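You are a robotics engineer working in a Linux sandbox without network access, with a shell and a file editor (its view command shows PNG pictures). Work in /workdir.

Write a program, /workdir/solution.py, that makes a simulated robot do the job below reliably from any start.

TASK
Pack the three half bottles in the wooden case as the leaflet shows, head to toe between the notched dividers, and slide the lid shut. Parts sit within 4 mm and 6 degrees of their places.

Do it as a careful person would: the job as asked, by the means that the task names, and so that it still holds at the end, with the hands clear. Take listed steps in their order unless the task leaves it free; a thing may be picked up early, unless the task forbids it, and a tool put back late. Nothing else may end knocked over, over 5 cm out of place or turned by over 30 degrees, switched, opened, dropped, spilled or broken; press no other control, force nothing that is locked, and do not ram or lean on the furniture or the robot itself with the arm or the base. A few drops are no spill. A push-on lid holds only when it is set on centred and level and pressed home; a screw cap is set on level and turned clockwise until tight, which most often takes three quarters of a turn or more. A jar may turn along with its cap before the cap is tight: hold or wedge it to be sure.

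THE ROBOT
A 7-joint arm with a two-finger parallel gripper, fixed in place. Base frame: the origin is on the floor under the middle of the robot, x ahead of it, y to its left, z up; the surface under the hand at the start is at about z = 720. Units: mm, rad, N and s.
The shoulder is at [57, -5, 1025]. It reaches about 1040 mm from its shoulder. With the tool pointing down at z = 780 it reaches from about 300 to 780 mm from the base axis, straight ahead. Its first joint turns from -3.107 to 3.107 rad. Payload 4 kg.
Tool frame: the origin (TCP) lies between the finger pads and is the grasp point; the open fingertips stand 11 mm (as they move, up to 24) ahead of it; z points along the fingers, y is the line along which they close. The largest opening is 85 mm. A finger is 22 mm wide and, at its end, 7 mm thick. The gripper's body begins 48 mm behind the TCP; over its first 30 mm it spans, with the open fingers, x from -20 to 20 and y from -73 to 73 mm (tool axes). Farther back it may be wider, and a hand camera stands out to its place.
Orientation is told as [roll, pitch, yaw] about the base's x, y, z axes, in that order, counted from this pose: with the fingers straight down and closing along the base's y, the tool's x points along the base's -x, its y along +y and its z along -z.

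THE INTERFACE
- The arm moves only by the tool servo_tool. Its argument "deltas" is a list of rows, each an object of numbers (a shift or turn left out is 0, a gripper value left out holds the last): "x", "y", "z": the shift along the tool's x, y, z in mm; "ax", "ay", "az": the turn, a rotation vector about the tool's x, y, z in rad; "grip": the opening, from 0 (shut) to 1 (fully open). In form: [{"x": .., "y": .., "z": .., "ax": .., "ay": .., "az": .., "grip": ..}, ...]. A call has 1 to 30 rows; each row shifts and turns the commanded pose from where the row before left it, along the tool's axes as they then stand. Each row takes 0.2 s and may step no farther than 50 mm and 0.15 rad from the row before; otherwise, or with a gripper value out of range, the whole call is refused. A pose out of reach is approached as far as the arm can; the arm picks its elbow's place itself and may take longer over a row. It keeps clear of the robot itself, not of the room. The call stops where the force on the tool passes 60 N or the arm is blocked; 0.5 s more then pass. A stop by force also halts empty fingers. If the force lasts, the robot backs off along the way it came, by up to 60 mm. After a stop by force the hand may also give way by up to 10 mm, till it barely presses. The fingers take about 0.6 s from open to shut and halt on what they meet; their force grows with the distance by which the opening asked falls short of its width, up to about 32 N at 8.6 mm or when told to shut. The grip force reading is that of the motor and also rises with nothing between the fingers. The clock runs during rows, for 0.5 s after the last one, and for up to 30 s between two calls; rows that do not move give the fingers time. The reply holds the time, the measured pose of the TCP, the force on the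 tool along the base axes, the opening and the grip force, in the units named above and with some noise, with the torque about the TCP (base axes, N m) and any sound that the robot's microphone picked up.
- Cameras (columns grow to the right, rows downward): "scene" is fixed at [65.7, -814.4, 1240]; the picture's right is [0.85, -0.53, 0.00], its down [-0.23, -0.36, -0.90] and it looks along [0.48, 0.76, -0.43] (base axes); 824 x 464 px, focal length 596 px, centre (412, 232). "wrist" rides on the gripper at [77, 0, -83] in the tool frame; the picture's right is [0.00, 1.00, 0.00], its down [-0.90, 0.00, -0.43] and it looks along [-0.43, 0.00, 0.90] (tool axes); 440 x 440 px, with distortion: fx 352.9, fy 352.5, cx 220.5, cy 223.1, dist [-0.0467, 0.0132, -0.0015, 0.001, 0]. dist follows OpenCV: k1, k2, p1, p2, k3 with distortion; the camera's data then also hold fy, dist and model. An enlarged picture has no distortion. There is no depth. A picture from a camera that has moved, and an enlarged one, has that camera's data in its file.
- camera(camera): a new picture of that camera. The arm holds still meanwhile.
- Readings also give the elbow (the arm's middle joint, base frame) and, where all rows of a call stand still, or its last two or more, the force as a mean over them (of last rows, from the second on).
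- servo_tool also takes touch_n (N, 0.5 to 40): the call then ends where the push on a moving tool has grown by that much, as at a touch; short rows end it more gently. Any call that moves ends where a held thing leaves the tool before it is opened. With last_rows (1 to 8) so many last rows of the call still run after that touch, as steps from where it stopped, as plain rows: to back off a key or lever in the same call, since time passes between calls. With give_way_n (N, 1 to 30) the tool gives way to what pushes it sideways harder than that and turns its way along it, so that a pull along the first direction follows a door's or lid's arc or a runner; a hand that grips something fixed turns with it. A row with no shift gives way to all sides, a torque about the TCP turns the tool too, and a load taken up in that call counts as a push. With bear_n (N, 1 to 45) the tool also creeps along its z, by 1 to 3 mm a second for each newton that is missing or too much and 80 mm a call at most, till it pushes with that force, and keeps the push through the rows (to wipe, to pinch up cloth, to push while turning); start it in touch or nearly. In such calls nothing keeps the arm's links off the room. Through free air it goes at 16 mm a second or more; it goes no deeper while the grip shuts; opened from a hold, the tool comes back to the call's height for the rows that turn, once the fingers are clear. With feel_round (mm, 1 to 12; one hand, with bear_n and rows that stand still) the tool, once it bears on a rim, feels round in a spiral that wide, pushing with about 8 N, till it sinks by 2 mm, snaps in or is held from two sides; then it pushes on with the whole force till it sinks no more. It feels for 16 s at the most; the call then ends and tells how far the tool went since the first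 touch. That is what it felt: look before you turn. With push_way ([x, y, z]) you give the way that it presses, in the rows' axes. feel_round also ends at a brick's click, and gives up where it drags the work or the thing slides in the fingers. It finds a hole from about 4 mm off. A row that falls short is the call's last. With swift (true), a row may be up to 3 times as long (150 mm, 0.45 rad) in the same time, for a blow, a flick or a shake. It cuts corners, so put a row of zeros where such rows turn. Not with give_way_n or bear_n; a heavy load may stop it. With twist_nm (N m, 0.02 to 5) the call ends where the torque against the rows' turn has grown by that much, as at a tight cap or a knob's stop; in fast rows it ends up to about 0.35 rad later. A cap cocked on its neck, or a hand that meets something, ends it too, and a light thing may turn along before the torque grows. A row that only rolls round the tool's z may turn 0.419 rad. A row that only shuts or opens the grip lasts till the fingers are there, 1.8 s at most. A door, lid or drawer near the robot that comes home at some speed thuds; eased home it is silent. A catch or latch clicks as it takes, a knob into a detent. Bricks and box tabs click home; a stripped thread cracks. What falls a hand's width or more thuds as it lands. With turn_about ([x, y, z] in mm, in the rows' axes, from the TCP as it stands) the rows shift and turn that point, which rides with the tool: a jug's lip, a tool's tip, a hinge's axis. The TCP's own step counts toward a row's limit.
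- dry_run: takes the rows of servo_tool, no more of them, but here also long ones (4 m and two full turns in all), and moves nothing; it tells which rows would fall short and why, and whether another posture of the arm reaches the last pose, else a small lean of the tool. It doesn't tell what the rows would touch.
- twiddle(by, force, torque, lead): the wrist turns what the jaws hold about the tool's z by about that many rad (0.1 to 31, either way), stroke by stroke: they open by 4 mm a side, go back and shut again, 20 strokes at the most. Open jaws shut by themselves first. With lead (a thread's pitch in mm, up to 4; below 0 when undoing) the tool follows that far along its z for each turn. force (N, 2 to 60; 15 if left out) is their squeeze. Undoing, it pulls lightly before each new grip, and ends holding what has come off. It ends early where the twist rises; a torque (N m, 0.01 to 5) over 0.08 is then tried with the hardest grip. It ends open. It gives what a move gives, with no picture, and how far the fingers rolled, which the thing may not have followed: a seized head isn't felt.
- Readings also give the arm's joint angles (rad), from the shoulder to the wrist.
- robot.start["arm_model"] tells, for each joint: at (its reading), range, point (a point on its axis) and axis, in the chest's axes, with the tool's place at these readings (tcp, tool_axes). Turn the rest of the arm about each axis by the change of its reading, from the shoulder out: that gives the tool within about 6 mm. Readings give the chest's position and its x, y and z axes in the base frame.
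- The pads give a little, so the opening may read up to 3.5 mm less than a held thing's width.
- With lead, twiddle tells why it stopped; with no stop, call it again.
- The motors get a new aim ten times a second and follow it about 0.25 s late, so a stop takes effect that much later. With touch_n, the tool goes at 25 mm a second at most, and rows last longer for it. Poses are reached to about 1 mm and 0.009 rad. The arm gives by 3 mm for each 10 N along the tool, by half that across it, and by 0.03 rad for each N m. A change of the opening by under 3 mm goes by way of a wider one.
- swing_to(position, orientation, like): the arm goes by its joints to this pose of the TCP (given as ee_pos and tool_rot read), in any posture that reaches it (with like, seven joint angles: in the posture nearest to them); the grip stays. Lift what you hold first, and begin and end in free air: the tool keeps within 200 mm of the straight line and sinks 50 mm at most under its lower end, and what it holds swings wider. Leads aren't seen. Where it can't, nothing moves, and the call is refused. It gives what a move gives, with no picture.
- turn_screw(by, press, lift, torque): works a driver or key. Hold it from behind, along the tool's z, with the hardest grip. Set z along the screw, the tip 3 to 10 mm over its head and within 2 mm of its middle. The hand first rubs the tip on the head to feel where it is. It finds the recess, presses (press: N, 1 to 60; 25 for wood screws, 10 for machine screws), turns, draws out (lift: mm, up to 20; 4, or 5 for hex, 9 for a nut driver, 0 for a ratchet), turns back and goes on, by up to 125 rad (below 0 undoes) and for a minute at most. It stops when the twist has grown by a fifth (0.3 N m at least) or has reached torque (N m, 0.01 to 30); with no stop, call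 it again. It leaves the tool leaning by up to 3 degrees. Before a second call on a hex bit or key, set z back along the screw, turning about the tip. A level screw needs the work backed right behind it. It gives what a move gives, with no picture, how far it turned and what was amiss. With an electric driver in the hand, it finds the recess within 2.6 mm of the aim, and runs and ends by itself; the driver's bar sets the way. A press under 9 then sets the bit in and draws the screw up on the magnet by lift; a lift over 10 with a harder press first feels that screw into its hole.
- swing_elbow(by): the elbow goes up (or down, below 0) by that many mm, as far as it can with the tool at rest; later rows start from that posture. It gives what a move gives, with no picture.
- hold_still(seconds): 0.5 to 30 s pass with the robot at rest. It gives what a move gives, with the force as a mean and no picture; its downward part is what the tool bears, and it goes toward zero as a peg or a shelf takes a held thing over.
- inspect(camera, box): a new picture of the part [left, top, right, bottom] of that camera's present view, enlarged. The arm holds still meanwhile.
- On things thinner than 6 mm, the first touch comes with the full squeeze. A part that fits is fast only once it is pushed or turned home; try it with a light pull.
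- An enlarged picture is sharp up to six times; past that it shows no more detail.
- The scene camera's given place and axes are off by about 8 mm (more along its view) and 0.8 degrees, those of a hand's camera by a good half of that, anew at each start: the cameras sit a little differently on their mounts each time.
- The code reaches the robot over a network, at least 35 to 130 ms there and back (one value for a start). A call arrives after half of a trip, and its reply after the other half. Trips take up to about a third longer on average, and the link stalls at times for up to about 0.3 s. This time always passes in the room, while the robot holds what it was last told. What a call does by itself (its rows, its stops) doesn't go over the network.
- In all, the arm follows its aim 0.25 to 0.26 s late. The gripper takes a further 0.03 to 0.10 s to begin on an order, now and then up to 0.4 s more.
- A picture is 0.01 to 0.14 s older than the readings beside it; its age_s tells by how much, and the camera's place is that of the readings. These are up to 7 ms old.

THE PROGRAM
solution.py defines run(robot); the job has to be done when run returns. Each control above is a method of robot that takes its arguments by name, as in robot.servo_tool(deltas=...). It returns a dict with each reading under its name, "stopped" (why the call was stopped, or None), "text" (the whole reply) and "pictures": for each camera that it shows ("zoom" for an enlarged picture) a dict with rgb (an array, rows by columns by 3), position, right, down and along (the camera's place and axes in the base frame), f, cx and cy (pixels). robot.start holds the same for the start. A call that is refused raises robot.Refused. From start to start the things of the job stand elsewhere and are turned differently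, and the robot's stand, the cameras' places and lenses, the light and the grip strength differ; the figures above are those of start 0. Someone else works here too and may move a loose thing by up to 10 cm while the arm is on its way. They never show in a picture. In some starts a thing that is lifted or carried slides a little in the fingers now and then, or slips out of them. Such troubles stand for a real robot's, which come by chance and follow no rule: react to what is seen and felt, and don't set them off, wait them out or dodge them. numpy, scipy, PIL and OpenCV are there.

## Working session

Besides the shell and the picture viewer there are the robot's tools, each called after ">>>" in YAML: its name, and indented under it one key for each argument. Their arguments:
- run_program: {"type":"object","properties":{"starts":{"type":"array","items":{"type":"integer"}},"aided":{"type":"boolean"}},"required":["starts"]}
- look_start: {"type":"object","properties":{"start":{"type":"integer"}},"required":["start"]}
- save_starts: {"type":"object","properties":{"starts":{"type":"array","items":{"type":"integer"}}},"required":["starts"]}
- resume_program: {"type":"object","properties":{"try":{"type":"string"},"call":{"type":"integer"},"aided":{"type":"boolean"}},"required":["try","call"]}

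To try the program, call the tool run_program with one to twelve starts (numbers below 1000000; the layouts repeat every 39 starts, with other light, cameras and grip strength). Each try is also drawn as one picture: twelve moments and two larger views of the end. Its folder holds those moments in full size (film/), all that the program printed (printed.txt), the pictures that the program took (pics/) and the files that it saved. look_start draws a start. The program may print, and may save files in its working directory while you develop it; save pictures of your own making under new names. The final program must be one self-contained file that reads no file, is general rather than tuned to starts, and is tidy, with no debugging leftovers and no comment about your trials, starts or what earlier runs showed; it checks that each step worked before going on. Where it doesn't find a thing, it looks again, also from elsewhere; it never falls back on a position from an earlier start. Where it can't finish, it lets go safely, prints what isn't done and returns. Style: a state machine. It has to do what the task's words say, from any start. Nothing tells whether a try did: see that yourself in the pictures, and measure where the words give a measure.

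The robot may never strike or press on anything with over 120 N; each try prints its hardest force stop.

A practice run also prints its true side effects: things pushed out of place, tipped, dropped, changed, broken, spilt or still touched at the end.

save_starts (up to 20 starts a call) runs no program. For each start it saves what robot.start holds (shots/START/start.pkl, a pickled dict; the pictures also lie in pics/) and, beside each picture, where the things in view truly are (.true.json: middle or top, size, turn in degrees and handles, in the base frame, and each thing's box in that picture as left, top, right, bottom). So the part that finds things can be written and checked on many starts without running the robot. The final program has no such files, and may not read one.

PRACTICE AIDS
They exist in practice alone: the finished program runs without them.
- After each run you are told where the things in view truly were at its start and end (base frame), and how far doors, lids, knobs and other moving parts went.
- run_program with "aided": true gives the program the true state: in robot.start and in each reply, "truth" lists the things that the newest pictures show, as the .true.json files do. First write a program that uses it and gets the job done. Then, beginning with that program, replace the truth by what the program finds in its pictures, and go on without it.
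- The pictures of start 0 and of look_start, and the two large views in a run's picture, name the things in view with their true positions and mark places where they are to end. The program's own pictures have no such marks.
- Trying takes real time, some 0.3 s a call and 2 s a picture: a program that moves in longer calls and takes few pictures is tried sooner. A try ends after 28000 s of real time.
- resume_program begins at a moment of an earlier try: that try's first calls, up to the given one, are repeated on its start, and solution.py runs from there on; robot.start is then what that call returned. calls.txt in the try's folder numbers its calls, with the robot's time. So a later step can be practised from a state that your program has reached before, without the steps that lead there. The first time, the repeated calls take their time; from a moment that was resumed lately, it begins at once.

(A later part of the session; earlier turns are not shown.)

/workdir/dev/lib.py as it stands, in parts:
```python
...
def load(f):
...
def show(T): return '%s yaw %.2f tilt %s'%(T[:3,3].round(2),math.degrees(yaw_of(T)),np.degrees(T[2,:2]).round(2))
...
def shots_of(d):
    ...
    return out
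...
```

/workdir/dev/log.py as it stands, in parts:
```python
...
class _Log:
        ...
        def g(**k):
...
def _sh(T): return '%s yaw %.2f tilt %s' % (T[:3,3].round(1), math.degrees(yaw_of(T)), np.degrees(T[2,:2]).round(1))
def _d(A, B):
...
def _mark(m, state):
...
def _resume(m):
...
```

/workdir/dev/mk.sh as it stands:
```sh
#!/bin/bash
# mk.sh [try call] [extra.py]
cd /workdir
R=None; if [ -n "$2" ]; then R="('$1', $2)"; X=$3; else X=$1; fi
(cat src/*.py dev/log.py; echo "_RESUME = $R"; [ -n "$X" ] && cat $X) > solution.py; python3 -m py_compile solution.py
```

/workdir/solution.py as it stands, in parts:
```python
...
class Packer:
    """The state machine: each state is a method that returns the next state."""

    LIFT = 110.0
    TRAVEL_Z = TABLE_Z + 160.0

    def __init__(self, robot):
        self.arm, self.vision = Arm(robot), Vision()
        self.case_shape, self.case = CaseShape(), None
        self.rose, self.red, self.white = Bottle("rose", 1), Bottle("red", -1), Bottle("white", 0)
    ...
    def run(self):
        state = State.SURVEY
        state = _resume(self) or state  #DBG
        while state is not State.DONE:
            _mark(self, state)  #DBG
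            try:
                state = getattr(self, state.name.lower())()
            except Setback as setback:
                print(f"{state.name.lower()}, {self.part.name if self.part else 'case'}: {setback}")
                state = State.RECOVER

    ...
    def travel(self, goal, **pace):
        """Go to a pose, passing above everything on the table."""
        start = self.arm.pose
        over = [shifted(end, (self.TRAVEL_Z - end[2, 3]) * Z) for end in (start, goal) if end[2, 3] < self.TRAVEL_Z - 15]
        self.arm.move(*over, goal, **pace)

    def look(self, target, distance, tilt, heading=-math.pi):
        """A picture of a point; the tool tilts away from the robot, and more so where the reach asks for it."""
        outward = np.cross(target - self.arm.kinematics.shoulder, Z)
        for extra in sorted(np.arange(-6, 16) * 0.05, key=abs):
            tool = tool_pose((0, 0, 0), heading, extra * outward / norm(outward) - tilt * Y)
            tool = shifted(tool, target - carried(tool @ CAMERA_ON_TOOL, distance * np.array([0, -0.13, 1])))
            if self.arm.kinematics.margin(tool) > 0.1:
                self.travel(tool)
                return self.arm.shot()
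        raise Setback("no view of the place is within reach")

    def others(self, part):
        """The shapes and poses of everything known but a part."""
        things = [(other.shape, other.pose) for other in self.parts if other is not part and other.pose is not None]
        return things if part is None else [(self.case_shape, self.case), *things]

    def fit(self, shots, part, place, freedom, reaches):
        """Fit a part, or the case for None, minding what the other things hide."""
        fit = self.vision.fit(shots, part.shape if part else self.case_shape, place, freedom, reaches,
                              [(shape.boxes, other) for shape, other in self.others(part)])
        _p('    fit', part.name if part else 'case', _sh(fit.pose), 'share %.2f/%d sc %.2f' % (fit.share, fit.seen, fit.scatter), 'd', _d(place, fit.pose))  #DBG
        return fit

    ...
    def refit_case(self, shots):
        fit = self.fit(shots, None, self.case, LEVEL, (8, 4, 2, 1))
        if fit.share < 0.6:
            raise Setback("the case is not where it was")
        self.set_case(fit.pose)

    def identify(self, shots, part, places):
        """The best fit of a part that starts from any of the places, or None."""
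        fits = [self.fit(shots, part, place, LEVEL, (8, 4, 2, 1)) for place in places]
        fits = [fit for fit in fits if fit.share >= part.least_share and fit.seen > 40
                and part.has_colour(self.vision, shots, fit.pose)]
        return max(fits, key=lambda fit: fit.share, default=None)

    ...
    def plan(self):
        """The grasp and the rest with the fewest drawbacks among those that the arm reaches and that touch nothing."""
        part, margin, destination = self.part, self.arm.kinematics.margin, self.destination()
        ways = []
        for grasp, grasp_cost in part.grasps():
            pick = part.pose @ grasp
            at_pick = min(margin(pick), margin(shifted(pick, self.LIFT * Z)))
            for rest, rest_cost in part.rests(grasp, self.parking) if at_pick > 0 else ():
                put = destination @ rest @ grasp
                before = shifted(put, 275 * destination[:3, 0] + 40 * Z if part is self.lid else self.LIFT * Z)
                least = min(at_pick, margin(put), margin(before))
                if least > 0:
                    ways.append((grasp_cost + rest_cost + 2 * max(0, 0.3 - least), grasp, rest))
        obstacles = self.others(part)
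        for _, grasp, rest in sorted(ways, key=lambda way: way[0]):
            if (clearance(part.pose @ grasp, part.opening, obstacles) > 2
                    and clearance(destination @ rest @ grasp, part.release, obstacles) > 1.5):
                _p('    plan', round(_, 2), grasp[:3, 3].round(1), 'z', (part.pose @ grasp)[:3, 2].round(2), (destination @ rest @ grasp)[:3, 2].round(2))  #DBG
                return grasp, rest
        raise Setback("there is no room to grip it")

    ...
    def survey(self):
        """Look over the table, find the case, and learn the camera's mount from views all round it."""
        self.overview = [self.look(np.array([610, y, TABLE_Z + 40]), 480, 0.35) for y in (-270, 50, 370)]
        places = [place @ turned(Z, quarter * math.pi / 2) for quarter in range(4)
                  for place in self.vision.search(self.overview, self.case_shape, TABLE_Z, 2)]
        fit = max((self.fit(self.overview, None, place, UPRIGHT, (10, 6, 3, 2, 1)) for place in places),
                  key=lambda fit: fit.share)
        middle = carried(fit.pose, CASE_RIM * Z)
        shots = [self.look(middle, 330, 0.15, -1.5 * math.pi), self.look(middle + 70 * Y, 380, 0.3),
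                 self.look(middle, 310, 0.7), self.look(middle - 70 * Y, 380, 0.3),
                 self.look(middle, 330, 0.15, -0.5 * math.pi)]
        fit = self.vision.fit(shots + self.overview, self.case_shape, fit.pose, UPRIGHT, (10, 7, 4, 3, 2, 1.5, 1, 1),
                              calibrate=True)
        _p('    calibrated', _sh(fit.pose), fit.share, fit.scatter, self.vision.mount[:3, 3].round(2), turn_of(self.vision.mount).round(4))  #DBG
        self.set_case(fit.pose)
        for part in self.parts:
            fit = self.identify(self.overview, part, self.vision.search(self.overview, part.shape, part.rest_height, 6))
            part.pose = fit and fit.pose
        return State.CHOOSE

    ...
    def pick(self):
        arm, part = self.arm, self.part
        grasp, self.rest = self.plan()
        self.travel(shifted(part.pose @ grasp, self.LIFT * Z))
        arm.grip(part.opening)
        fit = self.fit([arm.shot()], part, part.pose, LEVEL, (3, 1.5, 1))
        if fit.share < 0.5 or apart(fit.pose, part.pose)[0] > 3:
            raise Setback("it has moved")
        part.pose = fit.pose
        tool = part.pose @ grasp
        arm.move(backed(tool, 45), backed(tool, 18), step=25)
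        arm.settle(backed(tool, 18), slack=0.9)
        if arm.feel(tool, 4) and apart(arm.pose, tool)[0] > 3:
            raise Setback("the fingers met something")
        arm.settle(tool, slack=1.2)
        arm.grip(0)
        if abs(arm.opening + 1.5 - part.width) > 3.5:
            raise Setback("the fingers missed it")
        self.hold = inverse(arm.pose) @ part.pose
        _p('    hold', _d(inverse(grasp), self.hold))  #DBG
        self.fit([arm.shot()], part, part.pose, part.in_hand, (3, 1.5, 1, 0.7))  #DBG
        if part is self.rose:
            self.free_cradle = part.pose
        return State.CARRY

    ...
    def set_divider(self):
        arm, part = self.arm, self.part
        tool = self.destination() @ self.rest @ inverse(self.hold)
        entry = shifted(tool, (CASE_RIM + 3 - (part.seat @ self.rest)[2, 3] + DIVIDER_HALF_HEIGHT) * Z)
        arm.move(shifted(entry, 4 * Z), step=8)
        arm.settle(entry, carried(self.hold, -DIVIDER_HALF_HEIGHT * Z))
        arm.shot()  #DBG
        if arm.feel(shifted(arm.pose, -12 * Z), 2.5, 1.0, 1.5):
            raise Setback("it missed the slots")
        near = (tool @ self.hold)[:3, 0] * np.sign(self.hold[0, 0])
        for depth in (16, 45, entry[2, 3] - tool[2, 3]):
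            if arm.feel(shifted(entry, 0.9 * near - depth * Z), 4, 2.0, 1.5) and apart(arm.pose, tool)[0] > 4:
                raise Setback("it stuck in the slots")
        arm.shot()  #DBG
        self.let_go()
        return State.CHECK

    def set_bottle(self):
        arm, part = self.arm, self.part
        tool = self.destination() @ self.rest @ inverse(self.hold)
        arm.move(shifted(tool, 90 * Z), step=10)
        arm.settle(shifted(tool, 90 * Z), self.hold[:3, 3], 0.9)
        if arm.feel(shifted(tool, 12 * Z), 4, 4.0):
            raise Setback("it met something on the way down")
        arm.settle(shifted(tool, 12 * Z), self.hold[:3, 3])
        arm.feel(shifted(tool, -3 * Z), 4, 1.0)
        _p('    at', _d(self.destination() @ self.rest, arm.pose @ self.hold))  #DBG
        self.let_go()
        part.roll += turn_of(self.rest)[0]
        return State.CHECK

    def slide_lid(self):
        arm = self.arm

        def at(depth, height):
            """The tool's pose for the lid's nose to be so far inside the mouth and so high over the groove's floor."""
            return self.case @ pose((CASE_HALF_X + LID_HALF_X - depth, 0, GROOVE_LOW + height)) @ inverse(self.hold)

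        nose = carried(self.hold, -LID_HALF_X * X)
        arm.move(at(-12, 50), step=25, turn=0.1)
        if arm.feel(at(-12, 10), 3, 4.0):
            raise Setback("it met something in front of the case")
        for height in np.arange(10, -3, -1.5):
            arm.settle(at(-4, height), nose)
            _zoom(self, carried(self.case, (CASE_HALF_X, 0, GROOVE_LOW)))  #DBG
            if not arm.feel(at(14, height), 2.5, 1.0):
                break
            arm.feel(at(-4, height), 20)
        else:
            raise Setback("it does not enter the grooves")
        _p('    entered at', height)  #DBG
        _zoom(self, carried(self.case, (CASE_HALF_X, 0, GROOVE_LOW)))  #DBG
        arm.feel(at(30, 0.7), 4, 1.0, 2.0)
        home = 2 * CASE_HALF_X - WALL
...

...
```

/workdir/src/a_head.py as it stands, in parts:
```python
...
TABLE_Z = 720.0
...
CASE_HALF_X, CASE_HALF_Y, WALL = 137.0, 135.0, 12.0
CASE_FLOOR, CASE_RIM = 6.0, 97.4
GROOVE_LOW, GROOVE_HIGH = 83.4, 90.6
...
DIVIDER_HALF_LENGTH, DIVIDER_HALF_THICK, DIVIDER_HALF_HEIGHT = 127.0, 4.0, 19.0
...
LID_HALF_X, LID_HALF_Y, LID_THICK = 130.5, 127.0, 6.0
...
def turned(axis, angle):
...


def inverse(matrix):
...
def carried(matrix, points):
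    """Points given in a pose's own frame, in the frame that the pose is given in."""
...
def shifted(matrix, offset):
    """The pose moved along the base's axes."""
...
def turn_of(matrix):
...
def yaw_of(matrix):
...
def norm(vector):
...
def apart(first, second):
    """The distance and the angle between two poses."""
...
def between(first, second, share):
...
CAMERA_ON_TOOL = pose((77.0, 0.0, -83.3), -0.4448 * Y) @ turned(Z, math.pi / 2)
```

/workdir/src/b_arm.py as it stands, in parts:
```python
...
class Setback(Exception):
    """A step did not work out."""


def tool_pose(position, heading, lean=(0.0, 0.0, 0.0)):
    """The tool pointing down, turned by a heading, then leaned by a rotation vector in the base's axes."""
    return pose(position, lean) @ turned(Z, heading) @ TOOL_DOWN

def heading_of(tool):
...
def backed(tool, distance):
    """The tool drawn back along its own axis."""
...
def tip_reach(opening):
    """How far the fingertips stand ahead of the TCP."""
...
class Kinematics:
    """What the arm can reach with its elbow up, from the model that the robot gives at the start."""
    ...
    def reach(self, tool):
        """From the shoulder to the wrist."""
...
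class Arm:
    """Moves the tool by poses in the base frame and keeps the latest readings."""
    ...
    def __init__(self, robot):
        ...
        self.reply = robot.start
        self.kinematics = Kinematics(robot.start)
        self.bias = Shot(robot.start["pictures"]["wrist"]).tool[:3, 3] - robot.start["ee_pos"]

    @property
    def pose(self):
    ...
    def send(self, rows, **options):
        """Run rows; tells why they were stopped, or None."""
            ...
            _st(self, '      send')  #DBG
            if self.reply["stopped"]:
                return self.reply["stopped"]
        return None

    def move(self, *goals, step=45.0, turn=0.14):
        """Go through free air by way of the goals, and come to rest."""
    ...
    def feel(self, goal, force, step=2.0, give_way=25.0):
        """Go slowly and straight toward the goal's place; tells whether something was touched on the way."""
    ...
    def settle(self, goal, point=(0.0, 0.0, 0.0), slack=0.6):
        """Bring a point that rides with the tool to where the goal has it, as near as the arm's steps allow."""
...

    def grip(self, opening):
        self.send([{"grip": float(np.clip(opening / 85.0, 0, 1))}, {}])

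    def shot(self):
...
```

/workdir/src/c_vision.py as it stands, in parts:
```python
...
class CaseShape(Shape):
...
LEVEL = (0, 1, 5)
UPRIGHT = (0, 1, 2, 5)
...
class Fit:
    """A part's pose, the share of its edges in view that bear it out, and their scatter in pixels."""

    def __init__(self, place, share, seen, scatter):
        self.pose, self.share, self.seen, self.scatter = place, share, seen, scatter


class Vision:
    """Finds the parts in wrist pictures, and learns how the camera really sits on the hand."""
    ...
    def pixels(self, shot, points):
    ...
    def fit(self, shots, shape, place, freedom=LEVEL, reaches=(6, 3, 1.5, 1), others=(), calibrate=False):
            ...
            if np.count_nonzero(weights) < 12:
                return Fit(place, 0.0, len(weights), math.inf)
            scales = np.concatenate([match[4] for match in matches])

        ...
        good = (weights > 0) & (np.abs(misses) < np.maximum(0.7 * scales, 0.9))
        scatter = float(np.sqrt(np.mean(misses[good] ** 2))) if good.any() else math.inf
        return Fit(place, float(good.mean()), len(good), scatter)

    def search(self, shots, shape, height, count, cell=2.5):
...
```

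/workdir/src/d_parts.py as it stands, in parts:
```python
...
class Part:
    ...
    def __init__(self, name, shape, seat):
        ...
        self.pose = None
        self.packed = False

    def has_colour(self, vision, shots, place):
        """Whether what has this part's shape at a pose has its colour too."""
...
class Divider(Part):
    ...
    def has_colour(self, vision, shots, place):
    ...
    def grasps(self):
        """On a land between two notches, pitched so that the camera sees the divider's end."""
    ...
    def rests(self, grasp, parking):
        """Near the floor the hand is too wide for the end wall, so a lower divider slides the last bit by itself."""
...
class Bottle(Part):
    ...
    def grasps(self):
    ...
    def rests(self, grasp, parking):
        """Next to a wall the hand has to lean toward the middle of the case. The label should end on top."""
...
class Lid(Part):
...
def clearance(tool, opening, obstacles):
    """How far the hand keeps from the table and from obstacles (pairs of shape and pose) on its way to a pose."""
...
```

View /tmp/a.png

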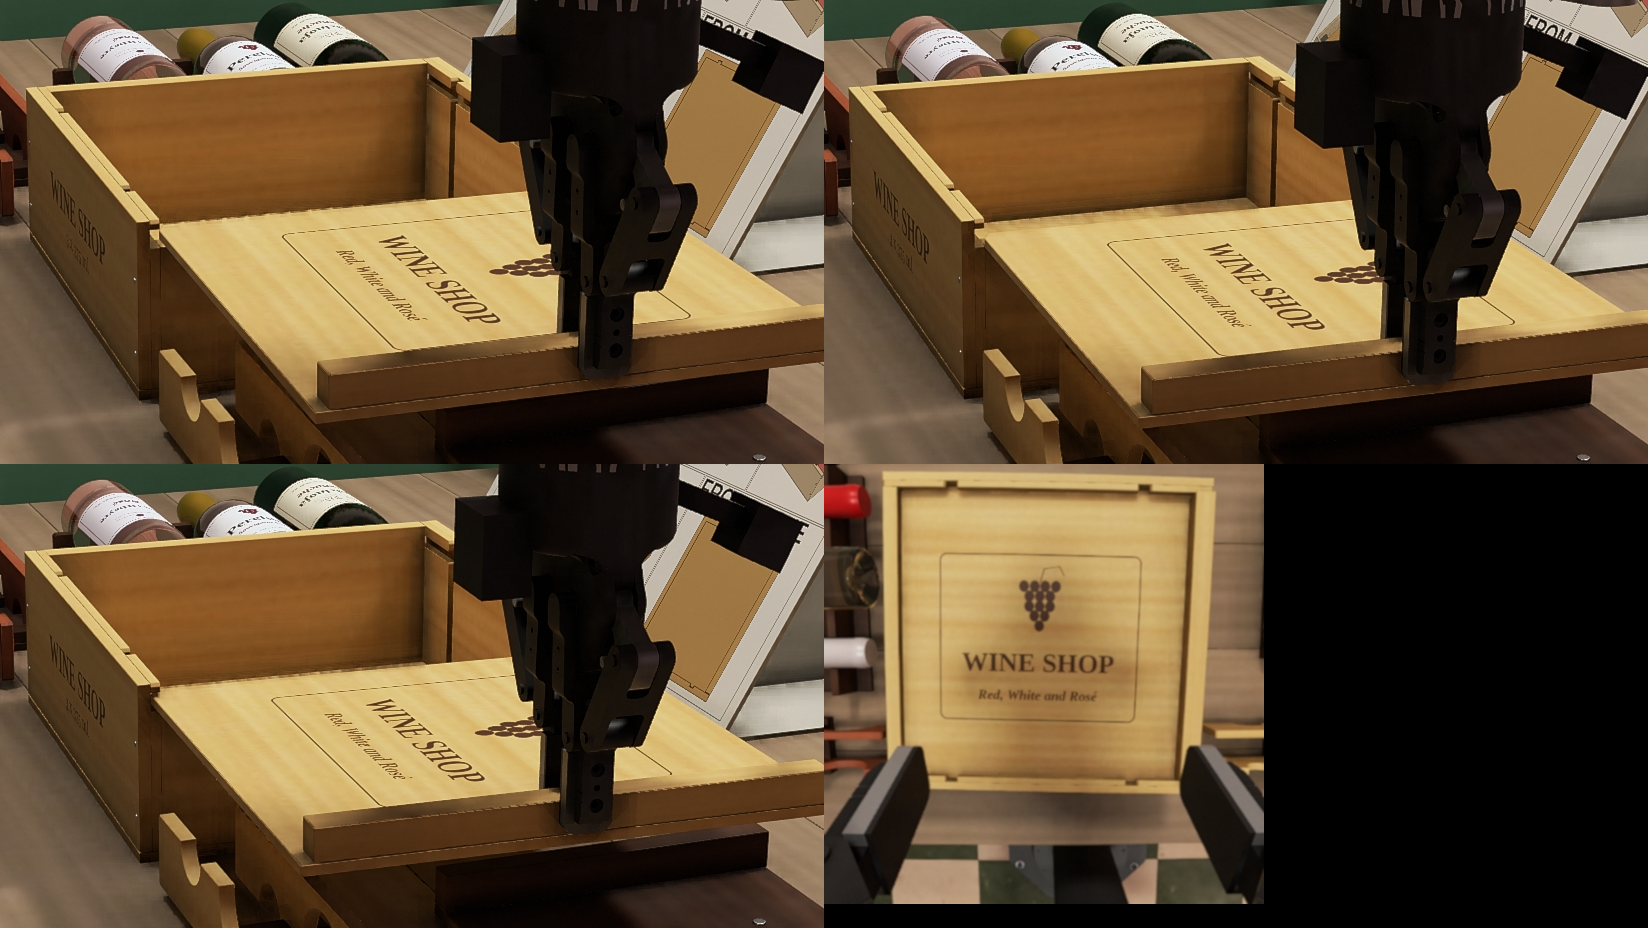

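```bash
cd /workdir
python3 - <<'E'
f='src/c_vision.py';s=open(f).read()
s=s.replace('''    """A part's pose, the share of its edges in view that bear it out, and their scatter in pixels."""

    def __init__(self, place, share, seen, scatter):
        self.pose, self.share, self.seen, self.scatter = place, share, seen, scatter
''','''    """A part's pose, how many of its edge points are in view, and the share of them that bears the pose out.

    The weakest share counts only the edges that hold the pose in its least supported direction.
    """

    def __init__(self, place, seen, share=0.0, weakest=0.0):
        self.pose, self.seen, self.share, self.weakest = place, seen, share, weakest

    @property
    def merit(self):
        return math.sqrt(self.seen) * (0.7 * self.share + 0.3 * self.weakest - 0.5)
''')
s=s.replace("return Fit(place, 0.0, len(weights), math.inf)","return Fit(place, len(weights))")
s=s.replace('''        scatter = float(np.sqrt(np.mean(misses[good] ** 2))) if good.any() else math.inf
        return Fit(place, float(good.mean()), len(good), scatter)
''','''        holds = slopes[:, [k for k, axis in enumerate(freedom) if axis < 2]] ** 2
        return Fit(place, len(good), good.mean(), min(good @ holds / (holds.sum(0) + 1), default=1.0))
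''')
open(f,'w').write(s)

f='src/b_arm.py';s=open(f).read()
s=s.replace('''    """A step did not work out."""
''','''    """A step did not work out."""


class Slip(Setback):
    """The held part has left the fingers."""
''')
s=s.replace('''        self.kinematics = Kinematics(robot.start)
''','''        self.kinematics = Kinematics(robot.start)
        self.held_width = 0.0
''')
s=s.replace('''            if self.reply["stopped"]:
''','''            if self.opening < self.held_width - 5:
                self.held_width = 0.0
                raise Slip("it left the fingers")
            if self.reply["stopped"]:
''')
s=s.replace('''    def grip(self, opening):
        self.send([{"grip": float(np.clip(opening / 85.0, 0, 1))}, {}])
''','''    def load(self):
        """The mean force and torque on the tool at rest."""
        self.send([{}] * 4)
        return np.array(self.reply["wrist_force"]), np.array(self.reply["torque"])

    def grip(self, opening):
        self.held_width = 0.0
        self.send([{"grip": float(np.clip(opening / 85.0, 0, 1))}, {}])

    def clasp(self, width):
        """Shut the fingers on something of a width."""
        self.grip(0)
        if abs(self.opening + 1.5 - width) > 3.5:
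            raise Setback("the fingers missed it")
        self.held_width = self.opening
''')
open(f,'w').write(s)
E
cat > src/e_machine.py <<'E'


# ---------------------------------------------------------------- the job

class State(enum.Enum):
    SURVEY = enum.auto()
    CHOOSE = enum.auto()
    FIND = enum.auto()
    SEARCH = enum.auto()
    PICK = enum.auto()
    CARRY = enum.auto()
    SET_DIVIDER = enum.auto()
    LEVEL_DIVIDER = enum.auto()
    PRESS_HOME = enum.auto()
    SET_BOTTLE = enum.auto()
    SLIDE_LID = enum.auto()
    PUT_BACK = enum.auto()
    CHECK = enum.auto()
    RECOVER = enum.auto()
    DONE = enum.auto()


class Packer:
    """The state machine: each state is a method that returns the next state."""

    LIFT = 110.0
    TRAVEL_Z = TABLE_Z + 160.0

    def __init__(self, robot):
        self.arm, self.vision = Arm(robot), Vision()
        self.case_shape, self.case = CaseShape(), None
        self.rose, self.red, self.white = Bottle("rose", 1), Bottle("red", -1), Bottle("white", 0)
        self.lid = Lid()
        # The leaflet's order; the middle bottle goes in last, as the hand needs its room for the outer ones.
        self.parts = [Divider("dark", True), Divider("pale", True), self.rose, self.red, self.white,
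                      Divider("dark", False), Divider("pale", False), self.lid]
        self.free_cradle = None
        self.part = self.parking = self.grasp = self.rest = self.hold = self.origin = None

    def run(self):
        state = State.SURVEY
        state = _resume(self) or state  #DBG
        while state is not State.DONE:
            _mark(self, state)  #DBG
            try:
                state = getattr(self, state.name.lower())()
            except Setback as setback:
                print(f"{state.name.lower()}, {self.part.name if self.part else 'case'}: {setback}")
                _p('!!', setback)  #DBG
                if self.part is None:
                    return
                self.part.setbacks += 1
                state = State.RECOVER

    # ------------------------------------------------------------ looking

    def travel(self, goal, **pace):
        """Go to a pose, passing above everything on the table."""
        start = self.arm.pose
        over = [shifted(end, (self.TRAVEL_Z - end[2, 3]) * Z) for end in (start, goal) if end[2, 3] < self.TRAVEL_Z - 15]
        self.arm.move(*over, goal, **pace)

    def viewpoint(self, target, distance, tilt, heading=-math.pi):
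        """The tool's pose to see a point from, or None; it tilts outward or inward as far as the reach asks."""
        outward = np.cross(target - self.arm.kinematics.shoulder, Z)
        for extra in sorted(np.arange(-6, 16) * 0.05, key=abs):
            tool = tool_pose((0, 0, 0), heading, extra * outward / norm(outward) - tilt * Y)
            tool = shifted(tool, target - carried(tool @ CAMERA_ON_TOOL, distance * np.array([0, -0.13, 1])))
            if self.arm.kinematics.margin(tool) > 0.1:
                return tool
        return None

    def look(self, *views):
        """Pictures from those of the views that are within reach."""
        shots = []
        for tool in (self.viewpoint(*view) for view in views):
            if tool is not None:
                self.travel(tool)
                shots.append(self.arm.shot())
        if not shots:
            raise Setback("no view of the place is within reach")
        return shots

    def look_round(self, target):
        return self.look((target, 330, 0.15, -1.5 * math.pi), (target, 330, 0.45), (target, 330, 0.15, -0.5 * math.pi))

    def look_over_table(self):
        return self.look(*((np.array([610, y, TABLE_Z + 40]), 480, 0.35) for y in (-270, 50, 370)))

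    def others(self, part):
        """The shapes and poses of everything known but a part."""
        things = [(other.shape, other.pose) for other in self.parts if other is not part and other.pose is not None]
        return things if part is None else [(self.case_shape, self.case), *things]

    def fit(self, shots, part, place, freedom, reaches):
        """Fit a part, or the case for None, minding what the other things hide."""
        fit = self.vision.fit(shots, part.shape if part else self.case_shape, place, freedom, reaches,
                              [(shape.boxes, other) for shape, other in self.others(part)])
        _p('    fit', part.name if part else 'case', _sh(fit.pose), 'share %.2f/%d wk %.2f' % (fit.share, fit.seen, fit.weakest), 'd', _d(place, fit.pose))  #DBG
        return fit

    def set_case(self, place):
        self.case = place
        for part in self.parts:
            if part.packed:
                part.pose = place @ part.seat

    def refit_case(self, shots, freedom=LEVEL):
        fit = self.fit(shots, None, self.case, freedom, (8, 4, 2, 1))
        if fit.share < 0.6:
            raise Setback("the case is not where it was")
        self.set_case(fit.pose)

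    def identify(self, shots, part, places):
        """The best fit of a part that starts from any of the places, or None."""
        fits = [self.fit(shots, part, place, LEVEL, (8, 4, 2, 1)) for place in places]
        fits = [fit for fit in fits if fit.share >= part.least_share and fit.weakest > 0.3 and fit.seen > 40
                and part.has_colour(self.vision, shots, fit.pose)]
        return max(fits, key=lambda fit: fit.merit, default=None)

    # ------------------------------------------------------------ planning

    def destination(self):
        return self.free_cradle if self.parking else self.case @ self.part.seat

    def put(self):
        """The tool's pose at which the held part is let go."""
        return self.destination() @ self.rest @ inverse(self.hold)

    def plan(self):
        """The grasp and the rest with the fewest drawbacks among those that the arm reaches and that touch nothing."""
        part, margin, destination = self.part, self.arm.kinematics.margin, self.destination()
        ways = []
        for grasp, grasp_cost in part.grasps():
            pick = part.pose @ grasp
            at_pick = min(margin(pick), margin(shifted(pick, self.LIFT * Z)))
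            for rest, rest_cost in part.rests(grasp, self.parking) if at_pick > 0 else ():
                put = destination @ rest @ grasp
                before = shifted(put, 275 * destination[:3, 0] + 40 * Z if part is self.lid else self.LIFT * Z)
                least = min(at_pick, margin(put), margin(before))
                if least > 0:
                    ways.append((grasp_cost + rest_cost + 2 * max(0, 0.3 - least), grasp, rest))
        obstacles = self.others(part)
        for _, grasp, rest in sorted(ways, key=lambda way: way[0]):
            if (clearance(part.pose @ grasp, part.opening, obstacles) > 2
                    and clearance(destination @ rest @ grasp, part.release, obstacles) > 1.5):
                _p('    plan', round(_, 2), grasp[:3, 3].round(1), 'z', (part.pose @ grasp)[:3, 2].round(2), (destination @ rest @ grasp)[:3, 2].round(2), 'rest', rest[2, 3])  #DBG
                return grasp, rest
        raise Setback("there is no room to grip it")

    # ------------------------------------------------------------ gripping

    def take(self):
        """Shut the fingers on the part; the pads centre it and square it."""
        self.arm.clasp(self.part.width)
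        miss = inverse(self.arm.pose) @ self.part.pose @ self.grasp
        self.hold = pose(miss[:3, 3] * (1, 0, 1), turn_of(miss) * Y) @ inverse(self.grasp)
        self.arm.shot()  #DBG

    def let_go(self):
        arm = self.arm
        self.part.pose = arm.pose @ self.hold
        self.hold = None
        arm.grip(self.part.release)
        arm.feel(backed(arm.pose, 25), 15, 5.0)
        arm.move(backed(arm.pose, 70))

    def sight_divider(self):
        """Measure in one picture where the held divider's end is and where the case is."""
        part, shot = self.part, self.arm.shot()
        fit = self.fit([shot], part, shot.tool @ self.hold, (0, 1), (4, 2, 1, 0.7))
        if fit.share > 0.6 and fit.weakest > 0.5:
            self.hold = inverse(shot.tool) @ fit.pose
        part.pose = shot.tool @ self.hold
        self.refit_case([shot], (0, 1))

    # ------------------------------------------------------------ states

    def survey(self):
        """Look over the table, find the case, and learn the camera's mount from views all round it."""
        overview = self.look_over_table()
        found = max((self.fit(overview, None, place, UPRIGHT, (10, 6, 3, 2, 1))
                     for place in self.vision.search(overview, self.case_shape, TABLE_Z, 3)), key=lambda fit: fit.merit)
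        middle = carried(found.pose, CASE_RIM * Z)
        shots = overview + self.look((middle, 330, 0.15, -1.5 * math.pi), (middle + 70 * Y, 380, 0.3), (middle, 310, 0.7),
                                     (middle - 70 * Y, 380, 0.3), (middle, 330, 0.15, -0.5 * math.pi))
        trials = []
        for quarter in range(4):
            vision = Vision()
            trials.append((vision.fit(shots, self.case_shape, found.pose @ turned(Z, quarter * math.pi / 2), UPRIGHT,
                                      (10, 7, 4, 3, 2, 1.5, 1, 1), calibrate=True), vision))
            _p('    calibrated', _sh(trials[-1][0].pose), trials[-1][0].share, vision.mount[:3, 3].round(2), turn_of(vision.mount).round(4))  #DBG
        fit, self.vision = max(trials, key=lambda trial: trial[0].merit)
        self.set_case(fit.pose)
        for part in self.parts:
            fit = self.identify(overview, part, self.vision.search(overview, part.shape, part.rest_height, 6))
            part.pose = fit and fit.pose
        return State.CHOOSE

    def choose(self):
        self.part = next((part for part in self.parts if not part.packed), None)
        self.parking = (self.part is self.red and self.red.pose is not None and self.white.pose is not None
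                        and apart(self.red.pose, self.white.pose)[0] < 110)
        if self.parking:
            self.part = self.white
        return State.FIND if self.part else State.DONE

    def find(self):
        part = self.part
        if part.pose is None:
            return State.SEARCH
        shots = self.look((part.pose[:3, 3], *part.view))
        fit = (self.identify(shots, part, [part.pose])
               or self.identify(shots, part, self.vision.search(shots, part.shape, part.rest_height, 4)))
        if fit is None:
            return State.SEARCH
        part.pose = fit.pose
        return State.PICK

    def search(self):
        print('SEARCH', self.part.name)
        if self.part.pose is not None:
            self.look_round(self.part.pose[:3, 3] * (1, 1, 0) + (TABLE_Z + 40) * Z)
        self.look_over_table()
        self.part.packed = True
        return State.CHOOSE

    def pick(self):
        arm, part = self.arm, self.part
        self.grasp, self.rest = self.plan()
        self.travel(shifted(part.pose @ self.grasp, self.LIFT * Z))
        arm.grip(part.opening)
        fit = self.fit([arm.shot()], part, part.pose, LEVEL, (3, 1.5, 1))
        if fit.share < 0.5 or apart(fit.pose, part.pose)[0] > 3:
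            raise Setback("it has moved")
        part.pose = self.origin = between(part.pose, fit.pose, 0.6)
        tool = part.pose @ self.grasp
        arm.move(backed(tool, 45), backed(tool, 18), step=25)
        arm.settle(backed(tool, 18), slack=0.9)
        if arm.feel(tool, 4) and apart(arm.pose, tool)[0] > 3:
            raise Setback("the fingers met something")
        arm.settle(tool, slack=1.2)
        self.take()
        if part is self.rose and self.free_cradle is None:
            self.free_cradle = part.pose
        return State.CARRY

    def carry(self):
        arm, part = self.arm, self.part
        start = arm.pose
        arm.move(shifted(start, 25 * Z), step=6)
        arm.move(shifted(start, self.LIFT * Z), step=25)
        arm.shot()  #DBG
        if part is self.lid:
            return State.SLIDE_LID
        arm.move(shifted(self.put(), self.LIFT * Z), step=30, turn=0.12)
        return State.SET_DIVIDER if isinstance(part, Divider) else State.SET_BOTTLE

    def set_divider(self):
        """Line the divider up over its slots and lower it, giving way to the sides."""
        arm, part = self.arm, self.part
        drop = CASE_RIM + 3 - (part.seat @ self.rest)[2, 3] + DIVIDER_HALF_HEIGHT
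        self.sight_divider()
        arm.move(shifted(self.put(), (drop + 5) * Z), step=8)
        self.sight_divider()
        tool = self.put()
        entry = shifted(tool, drop * Z)
        arm.settle(entry, carried(self.hold, -DIVIDER_HALF_HEIGHT * Z))
        touched = arm.feel(shifted(arm.pose, -11 * Z), 4, 1.0, 1.5)
        if abs(arm.load()[1] @ arm.pose[:3, 1]) > 0.14 or touched and arm.pose[2, 3] > entry[2, 3] - 6:
            raise Setback("it missed the slots")
        # A rub at the end far from the fingers would pivot the divider and jam it, so it keeps to the near end.
        near = (tool @ self.hold)[:3, 0] * np.sign(self.hold[0, 0])
        for depth in (16, 34, drop):
            if arm.feel(shifted(entry, 0.7 * near - depth * Z), 4, 2.0, 1.5) and apart(arm.pose, tool)[0] > 12:
                raise Setback("it stuck in the slots")
        arm.shot()  #DBG
        self.let_go()
        return State.CHECK if part.lower else State.PRESS_HOME

    def level_divider(self):
        """Stand the held divider on the case's end wall and grip it anew, which undoes any slide in the fingers."""
        arm, part = self.arm, self.part
        stand = (self.case @ pose((WALL / 2 - CASE_HALF_X, 0, CASE_RIM + DIVIDER_HALF_HEIGHT))
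                 @ turned(Z, math.pi / 2 + yaw_of(self.rest)))
        tool = stand @ inverse(self.hold)
        arm.feel(shifted(arm.pose, (tool[2, 3] + 30 - arm.pose[2, 3]) * Z), 20, 4.0, 1.5)
        arm.move(shifted(tool, 30 * Z), step=20)
        if not arm.feel(shifted(tool, -10 * Z), 8, 2.0):
            raise Setback("the case's wall is not there")
        arm.grip(part.width + 4)
        arm.settle(tool)
        part.pose = stand
        self.take()
        arm.move(shifted(tool, 15 * Z), shifted(self.put(), self.LIFT * Z), step=15)
        return State.SET_DIVIDER

    def press_home(self):
        """Press an upper divider down near each end with the shut fingers, since the lid has to pass over it."""
        arm, seat = self.arm, self.destination()
        arm.grip(0)
        heading = yaw_of(seat) + math.pi * round((heading_of(arm.pose) - yaw_of(seat)) / math.pi)
        for along in (-75, 75):
            top = carried(seat, (along, 0, DIVIDER_HALF_HEIGHT))
            tools = [backed(tool_pose(top + 11 * abs(math.sin(pitch)) * Z, heading, pitch * seat[:3, 1]), tip_reach(0))
                     for pitch in (0, -0.2, 0.2)]
            tool = max(tools, key=lambda tool: min(arm.kinematics.margin(tool), 0.2))
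            arm.move(shifted(tool, 30 * Z), shifted(tool, 14 * Z), step=20)
            touched = arm.feel(shifted(tool, -5 * Z), 8, 1.0)
            height = arm.pose[2, 3] - tool[2, 3]
            _p('    pressed', touched, round(height, 1))  #DBG
            arm.move(shifted(tool, 30 * Z), step=20)
        return State.CHECK

    def set_bottle(self):
        arm, part, tool = self.arm, self.part, self.put()
        arm.shot()  #DBG
        arm.move(shifted(tool, 90 * Z), step=10)
        arm.settle(shifted(tool, 90 * Z), self.hold[:3, 3], 0.9)
        if arm.feel(shifted(tool, 12 * Z), 5, 4.0) and arm.pose[2, 3] > tool[2, 3] + 20:
            raise Setback("it met something on the way down")
        arm.settle(shifted(tool, 12 * Z), self.hold[:3, 3])
        arm.shot()  #DBG
        if not arm.feel(shifted(tool, -6 * Z), 5, 1.0):
            raise Setback("nothing bears it")
        _p('    at', _d(self.destination() @ self.rest, arm.pose @ self.hold))  #DBG
        self.let_go()
        part.roll += turn_of(self.rest)[0]
        return State.CHECK

    def slide_lid(self):
        """Feel for the grooves from above, as the lid's nose hangs low by an unknown amount, then push it home."""
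        arm = self.arm

        def at(depth, height):
            """The tool's pose for the lid's nose to be so far inside the mouth and so high over the grooves' floor."""
            return self.case @ pose((CASE_HALF_X + LID_HALF_X - depth, 0, GROOVE_LOW + height)) @ inverse(self.hold)

        nose = carried(self.hold, -LID_HALF_X * X)
        arm.move(at(-12, 50), step=25, turn=0.1)
        if arm.feel(at(-12, 11), 3, 4.0):
            raise Setback("it met something in front of the case")
        for height in np.arange(11, -3, -1.5):
            arm.settle(at(-4, height), nose)
            if not arm.feel(at(14, height), 2.5, 1.0):
                break
            arm.feel(at(-4, height), 20)
        else:
            raise Setback("it does not enter the grooves")
        _p('    entered at', height)  #DBG
        arm.feel(at(30, 0.7), 4, 1.0, 2.0)
        home = 2 * CASE_HALF_X - WALL
        for depth in (80, 160, home - 10, home + 5):
            if arm.feel(at(depth, 0.7), 5, 4.0 if depth < home else 1.0, 1.5):
                break
        _p('    at', _d(self.destination(), arm.pose @ self.hold))  #DBG
        self.let_go()
        return State.CHECK

    def put_back(self):
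        """Set the held part down where it was taken from, to grip it anew."""
        arm = self.arm
        tool = self.origin @ inverse(self.hold)
        arm.feel(shifted(arm.pose, (tool[2, 3] + self.LIFT - arm.pose[2, 3]) * Z), 20, 5.0)
        arm.move(shifted(tool, self.LIFT * Z), step=30, turn=0.12)
        arm.move(shifted(tool, 40 * Z), step=15)
        arm.feel(shifted(tool, -5 * Z), 8, 2.0)
        self.let_go()
        return State.FIND

    def check(self):
        part = self.part
        self.arm.grip(85)
        if self.parking:
            part.pose = self.free_cradle
            return State.CHOOSE
        shots = self.look((carried(self.case, (CASE_RIM - 20) * Z), 320, 0.35))
        self.refit_case(shots)
        self.fit(shots, part, self.destination(), (0,) if part is self.lid else (0, 1, 2, 4, 5), (4, 2, 1, 1))
        part.packed = True
        self.set_case(self.case)
        return State.CHOOSE

    def recover(self):
        arm, part = self.arm, self.part
        arm.shot()  #DBG
        if part.setbacks > 3:
            return State.DONE
        if arm.held_width:
            return State.LEVEL_DIVIDER if isinstance(part, Divider) else State.PUT_BACK
        if self.hold is not None:
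            part.pose, self.hold = arm.pose @ self.hold, None
            arm.feel(backed(arm.pose, 70), 15, 5.0)
            arm.grip(85)
            return State.SEARCH
        arm.grip(max(arm.opening, part.release))
        arm.feel(backed(arm.pose, 70), 15, 5.0)
        arm.grip(85)
        return State.FIND


def run(robot):
    robot = _Log(robot)  #DBG
    Packer(robot).run()
E
sed -i 's/^        self.packed = False$/        self.packed = False\n        self.setbacks = 0/' src/d_parts.py
dev/mk.sh && cat > /tmp/q.py <<'E'
exec(open('/workdir/dev/lib.py').read())
_p=lambda *a:None;_sh=show;_d=lambda a,b:''
for run in ('016_start0','015_start15','015_start2'):
    S=shots_of(run);ids=sorted(S)[:8];sh=[S[i] for i in ids];ov=sh[:3]
    v=Vision();c=CaseShape()
    f=max((v.fit(ov,c,p,UPRIGHT,(10,6,3,2,1)) for p in v.search(ov,c,720,3)),key=lambda f:f.merit);print(run,show(f.pose),f.share)
    for q in range(4):
        v=Vision();g=v.fit(sh,c,f.pose@turned(Z,q*math.pi/2),UPRIGHT,(10,7,4,3,2,1.5,1,1),calibrate=True);print('  ',show(g.pose),round(g.share,2),round(g.weakest,2),g.seen,round(g.merit,1))
E
time python3 /tmp/q.py
```

```text
016_start0 [568.48  10.62 711.33] yaw -2.51 tilt [0. 0.] 0.9331259720062208
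   [570.53   5.07 715.61] yaw -2.30 tilt [0. 0.] 0.76 0.56 2564 10.1
   [567.37   7.05 720.37] yaw 87.66 tilt [0. 0.] 0.67 0.52 2476 6.2
   [565.32   5.24 720.21] yaw 177.66 tilt [0. 0.] 0.97 0.96 2485 23.1
   [567.21   3.1  720.17] yaw -92.36 tilt [0. 0.] 0.66 0.53 2464 6.0
015_start15 [599.8   99.5  721.76] yaw -91.70 tilt [0. 0.] 0.9172821270310192
   [596.57 102.44 720.31] yaw -91.79 tilt [0. 0.] 0.96 0.94 2512 22.8
   [599.88 102.99 720.72] yaw -1.65 tilt [0. 0.] 0.59 0.59 2489 4.5
   [596.69 104.31 719.7 ] yaw 88.22 tilt [0. 0.] 0.6 0.28 2508 0.2
   [593.79 104.43 725.48] yaw 178.22 tilt [0. 0.] 0.62 0.45 2460 3.4
015_start2 [683.89  52.43 710.52] yaw -5.49 tilt [0. 0.] 0.6005830903790087
   [688.73  50.91 718.58] yaw -5.38 tilt [0. 0.] 0.6 0.6 2561 5.0
   [685.53  51.84 719.76] yaw 84.52 tilt [0. 0.] 0.55 0.29 2541 -1.4
   [683.71  53.14 720.44] yaw 174.51 tilt [0. 0.] 0.61 0.52 2562 4.0
   [685.33  50.6  720.04] yaw -95.49 tilt [0. 0.] 0.96 0.96 2537 23.2
real	0m20.244s
user	0m19.128s
sys	0m0.729s
```

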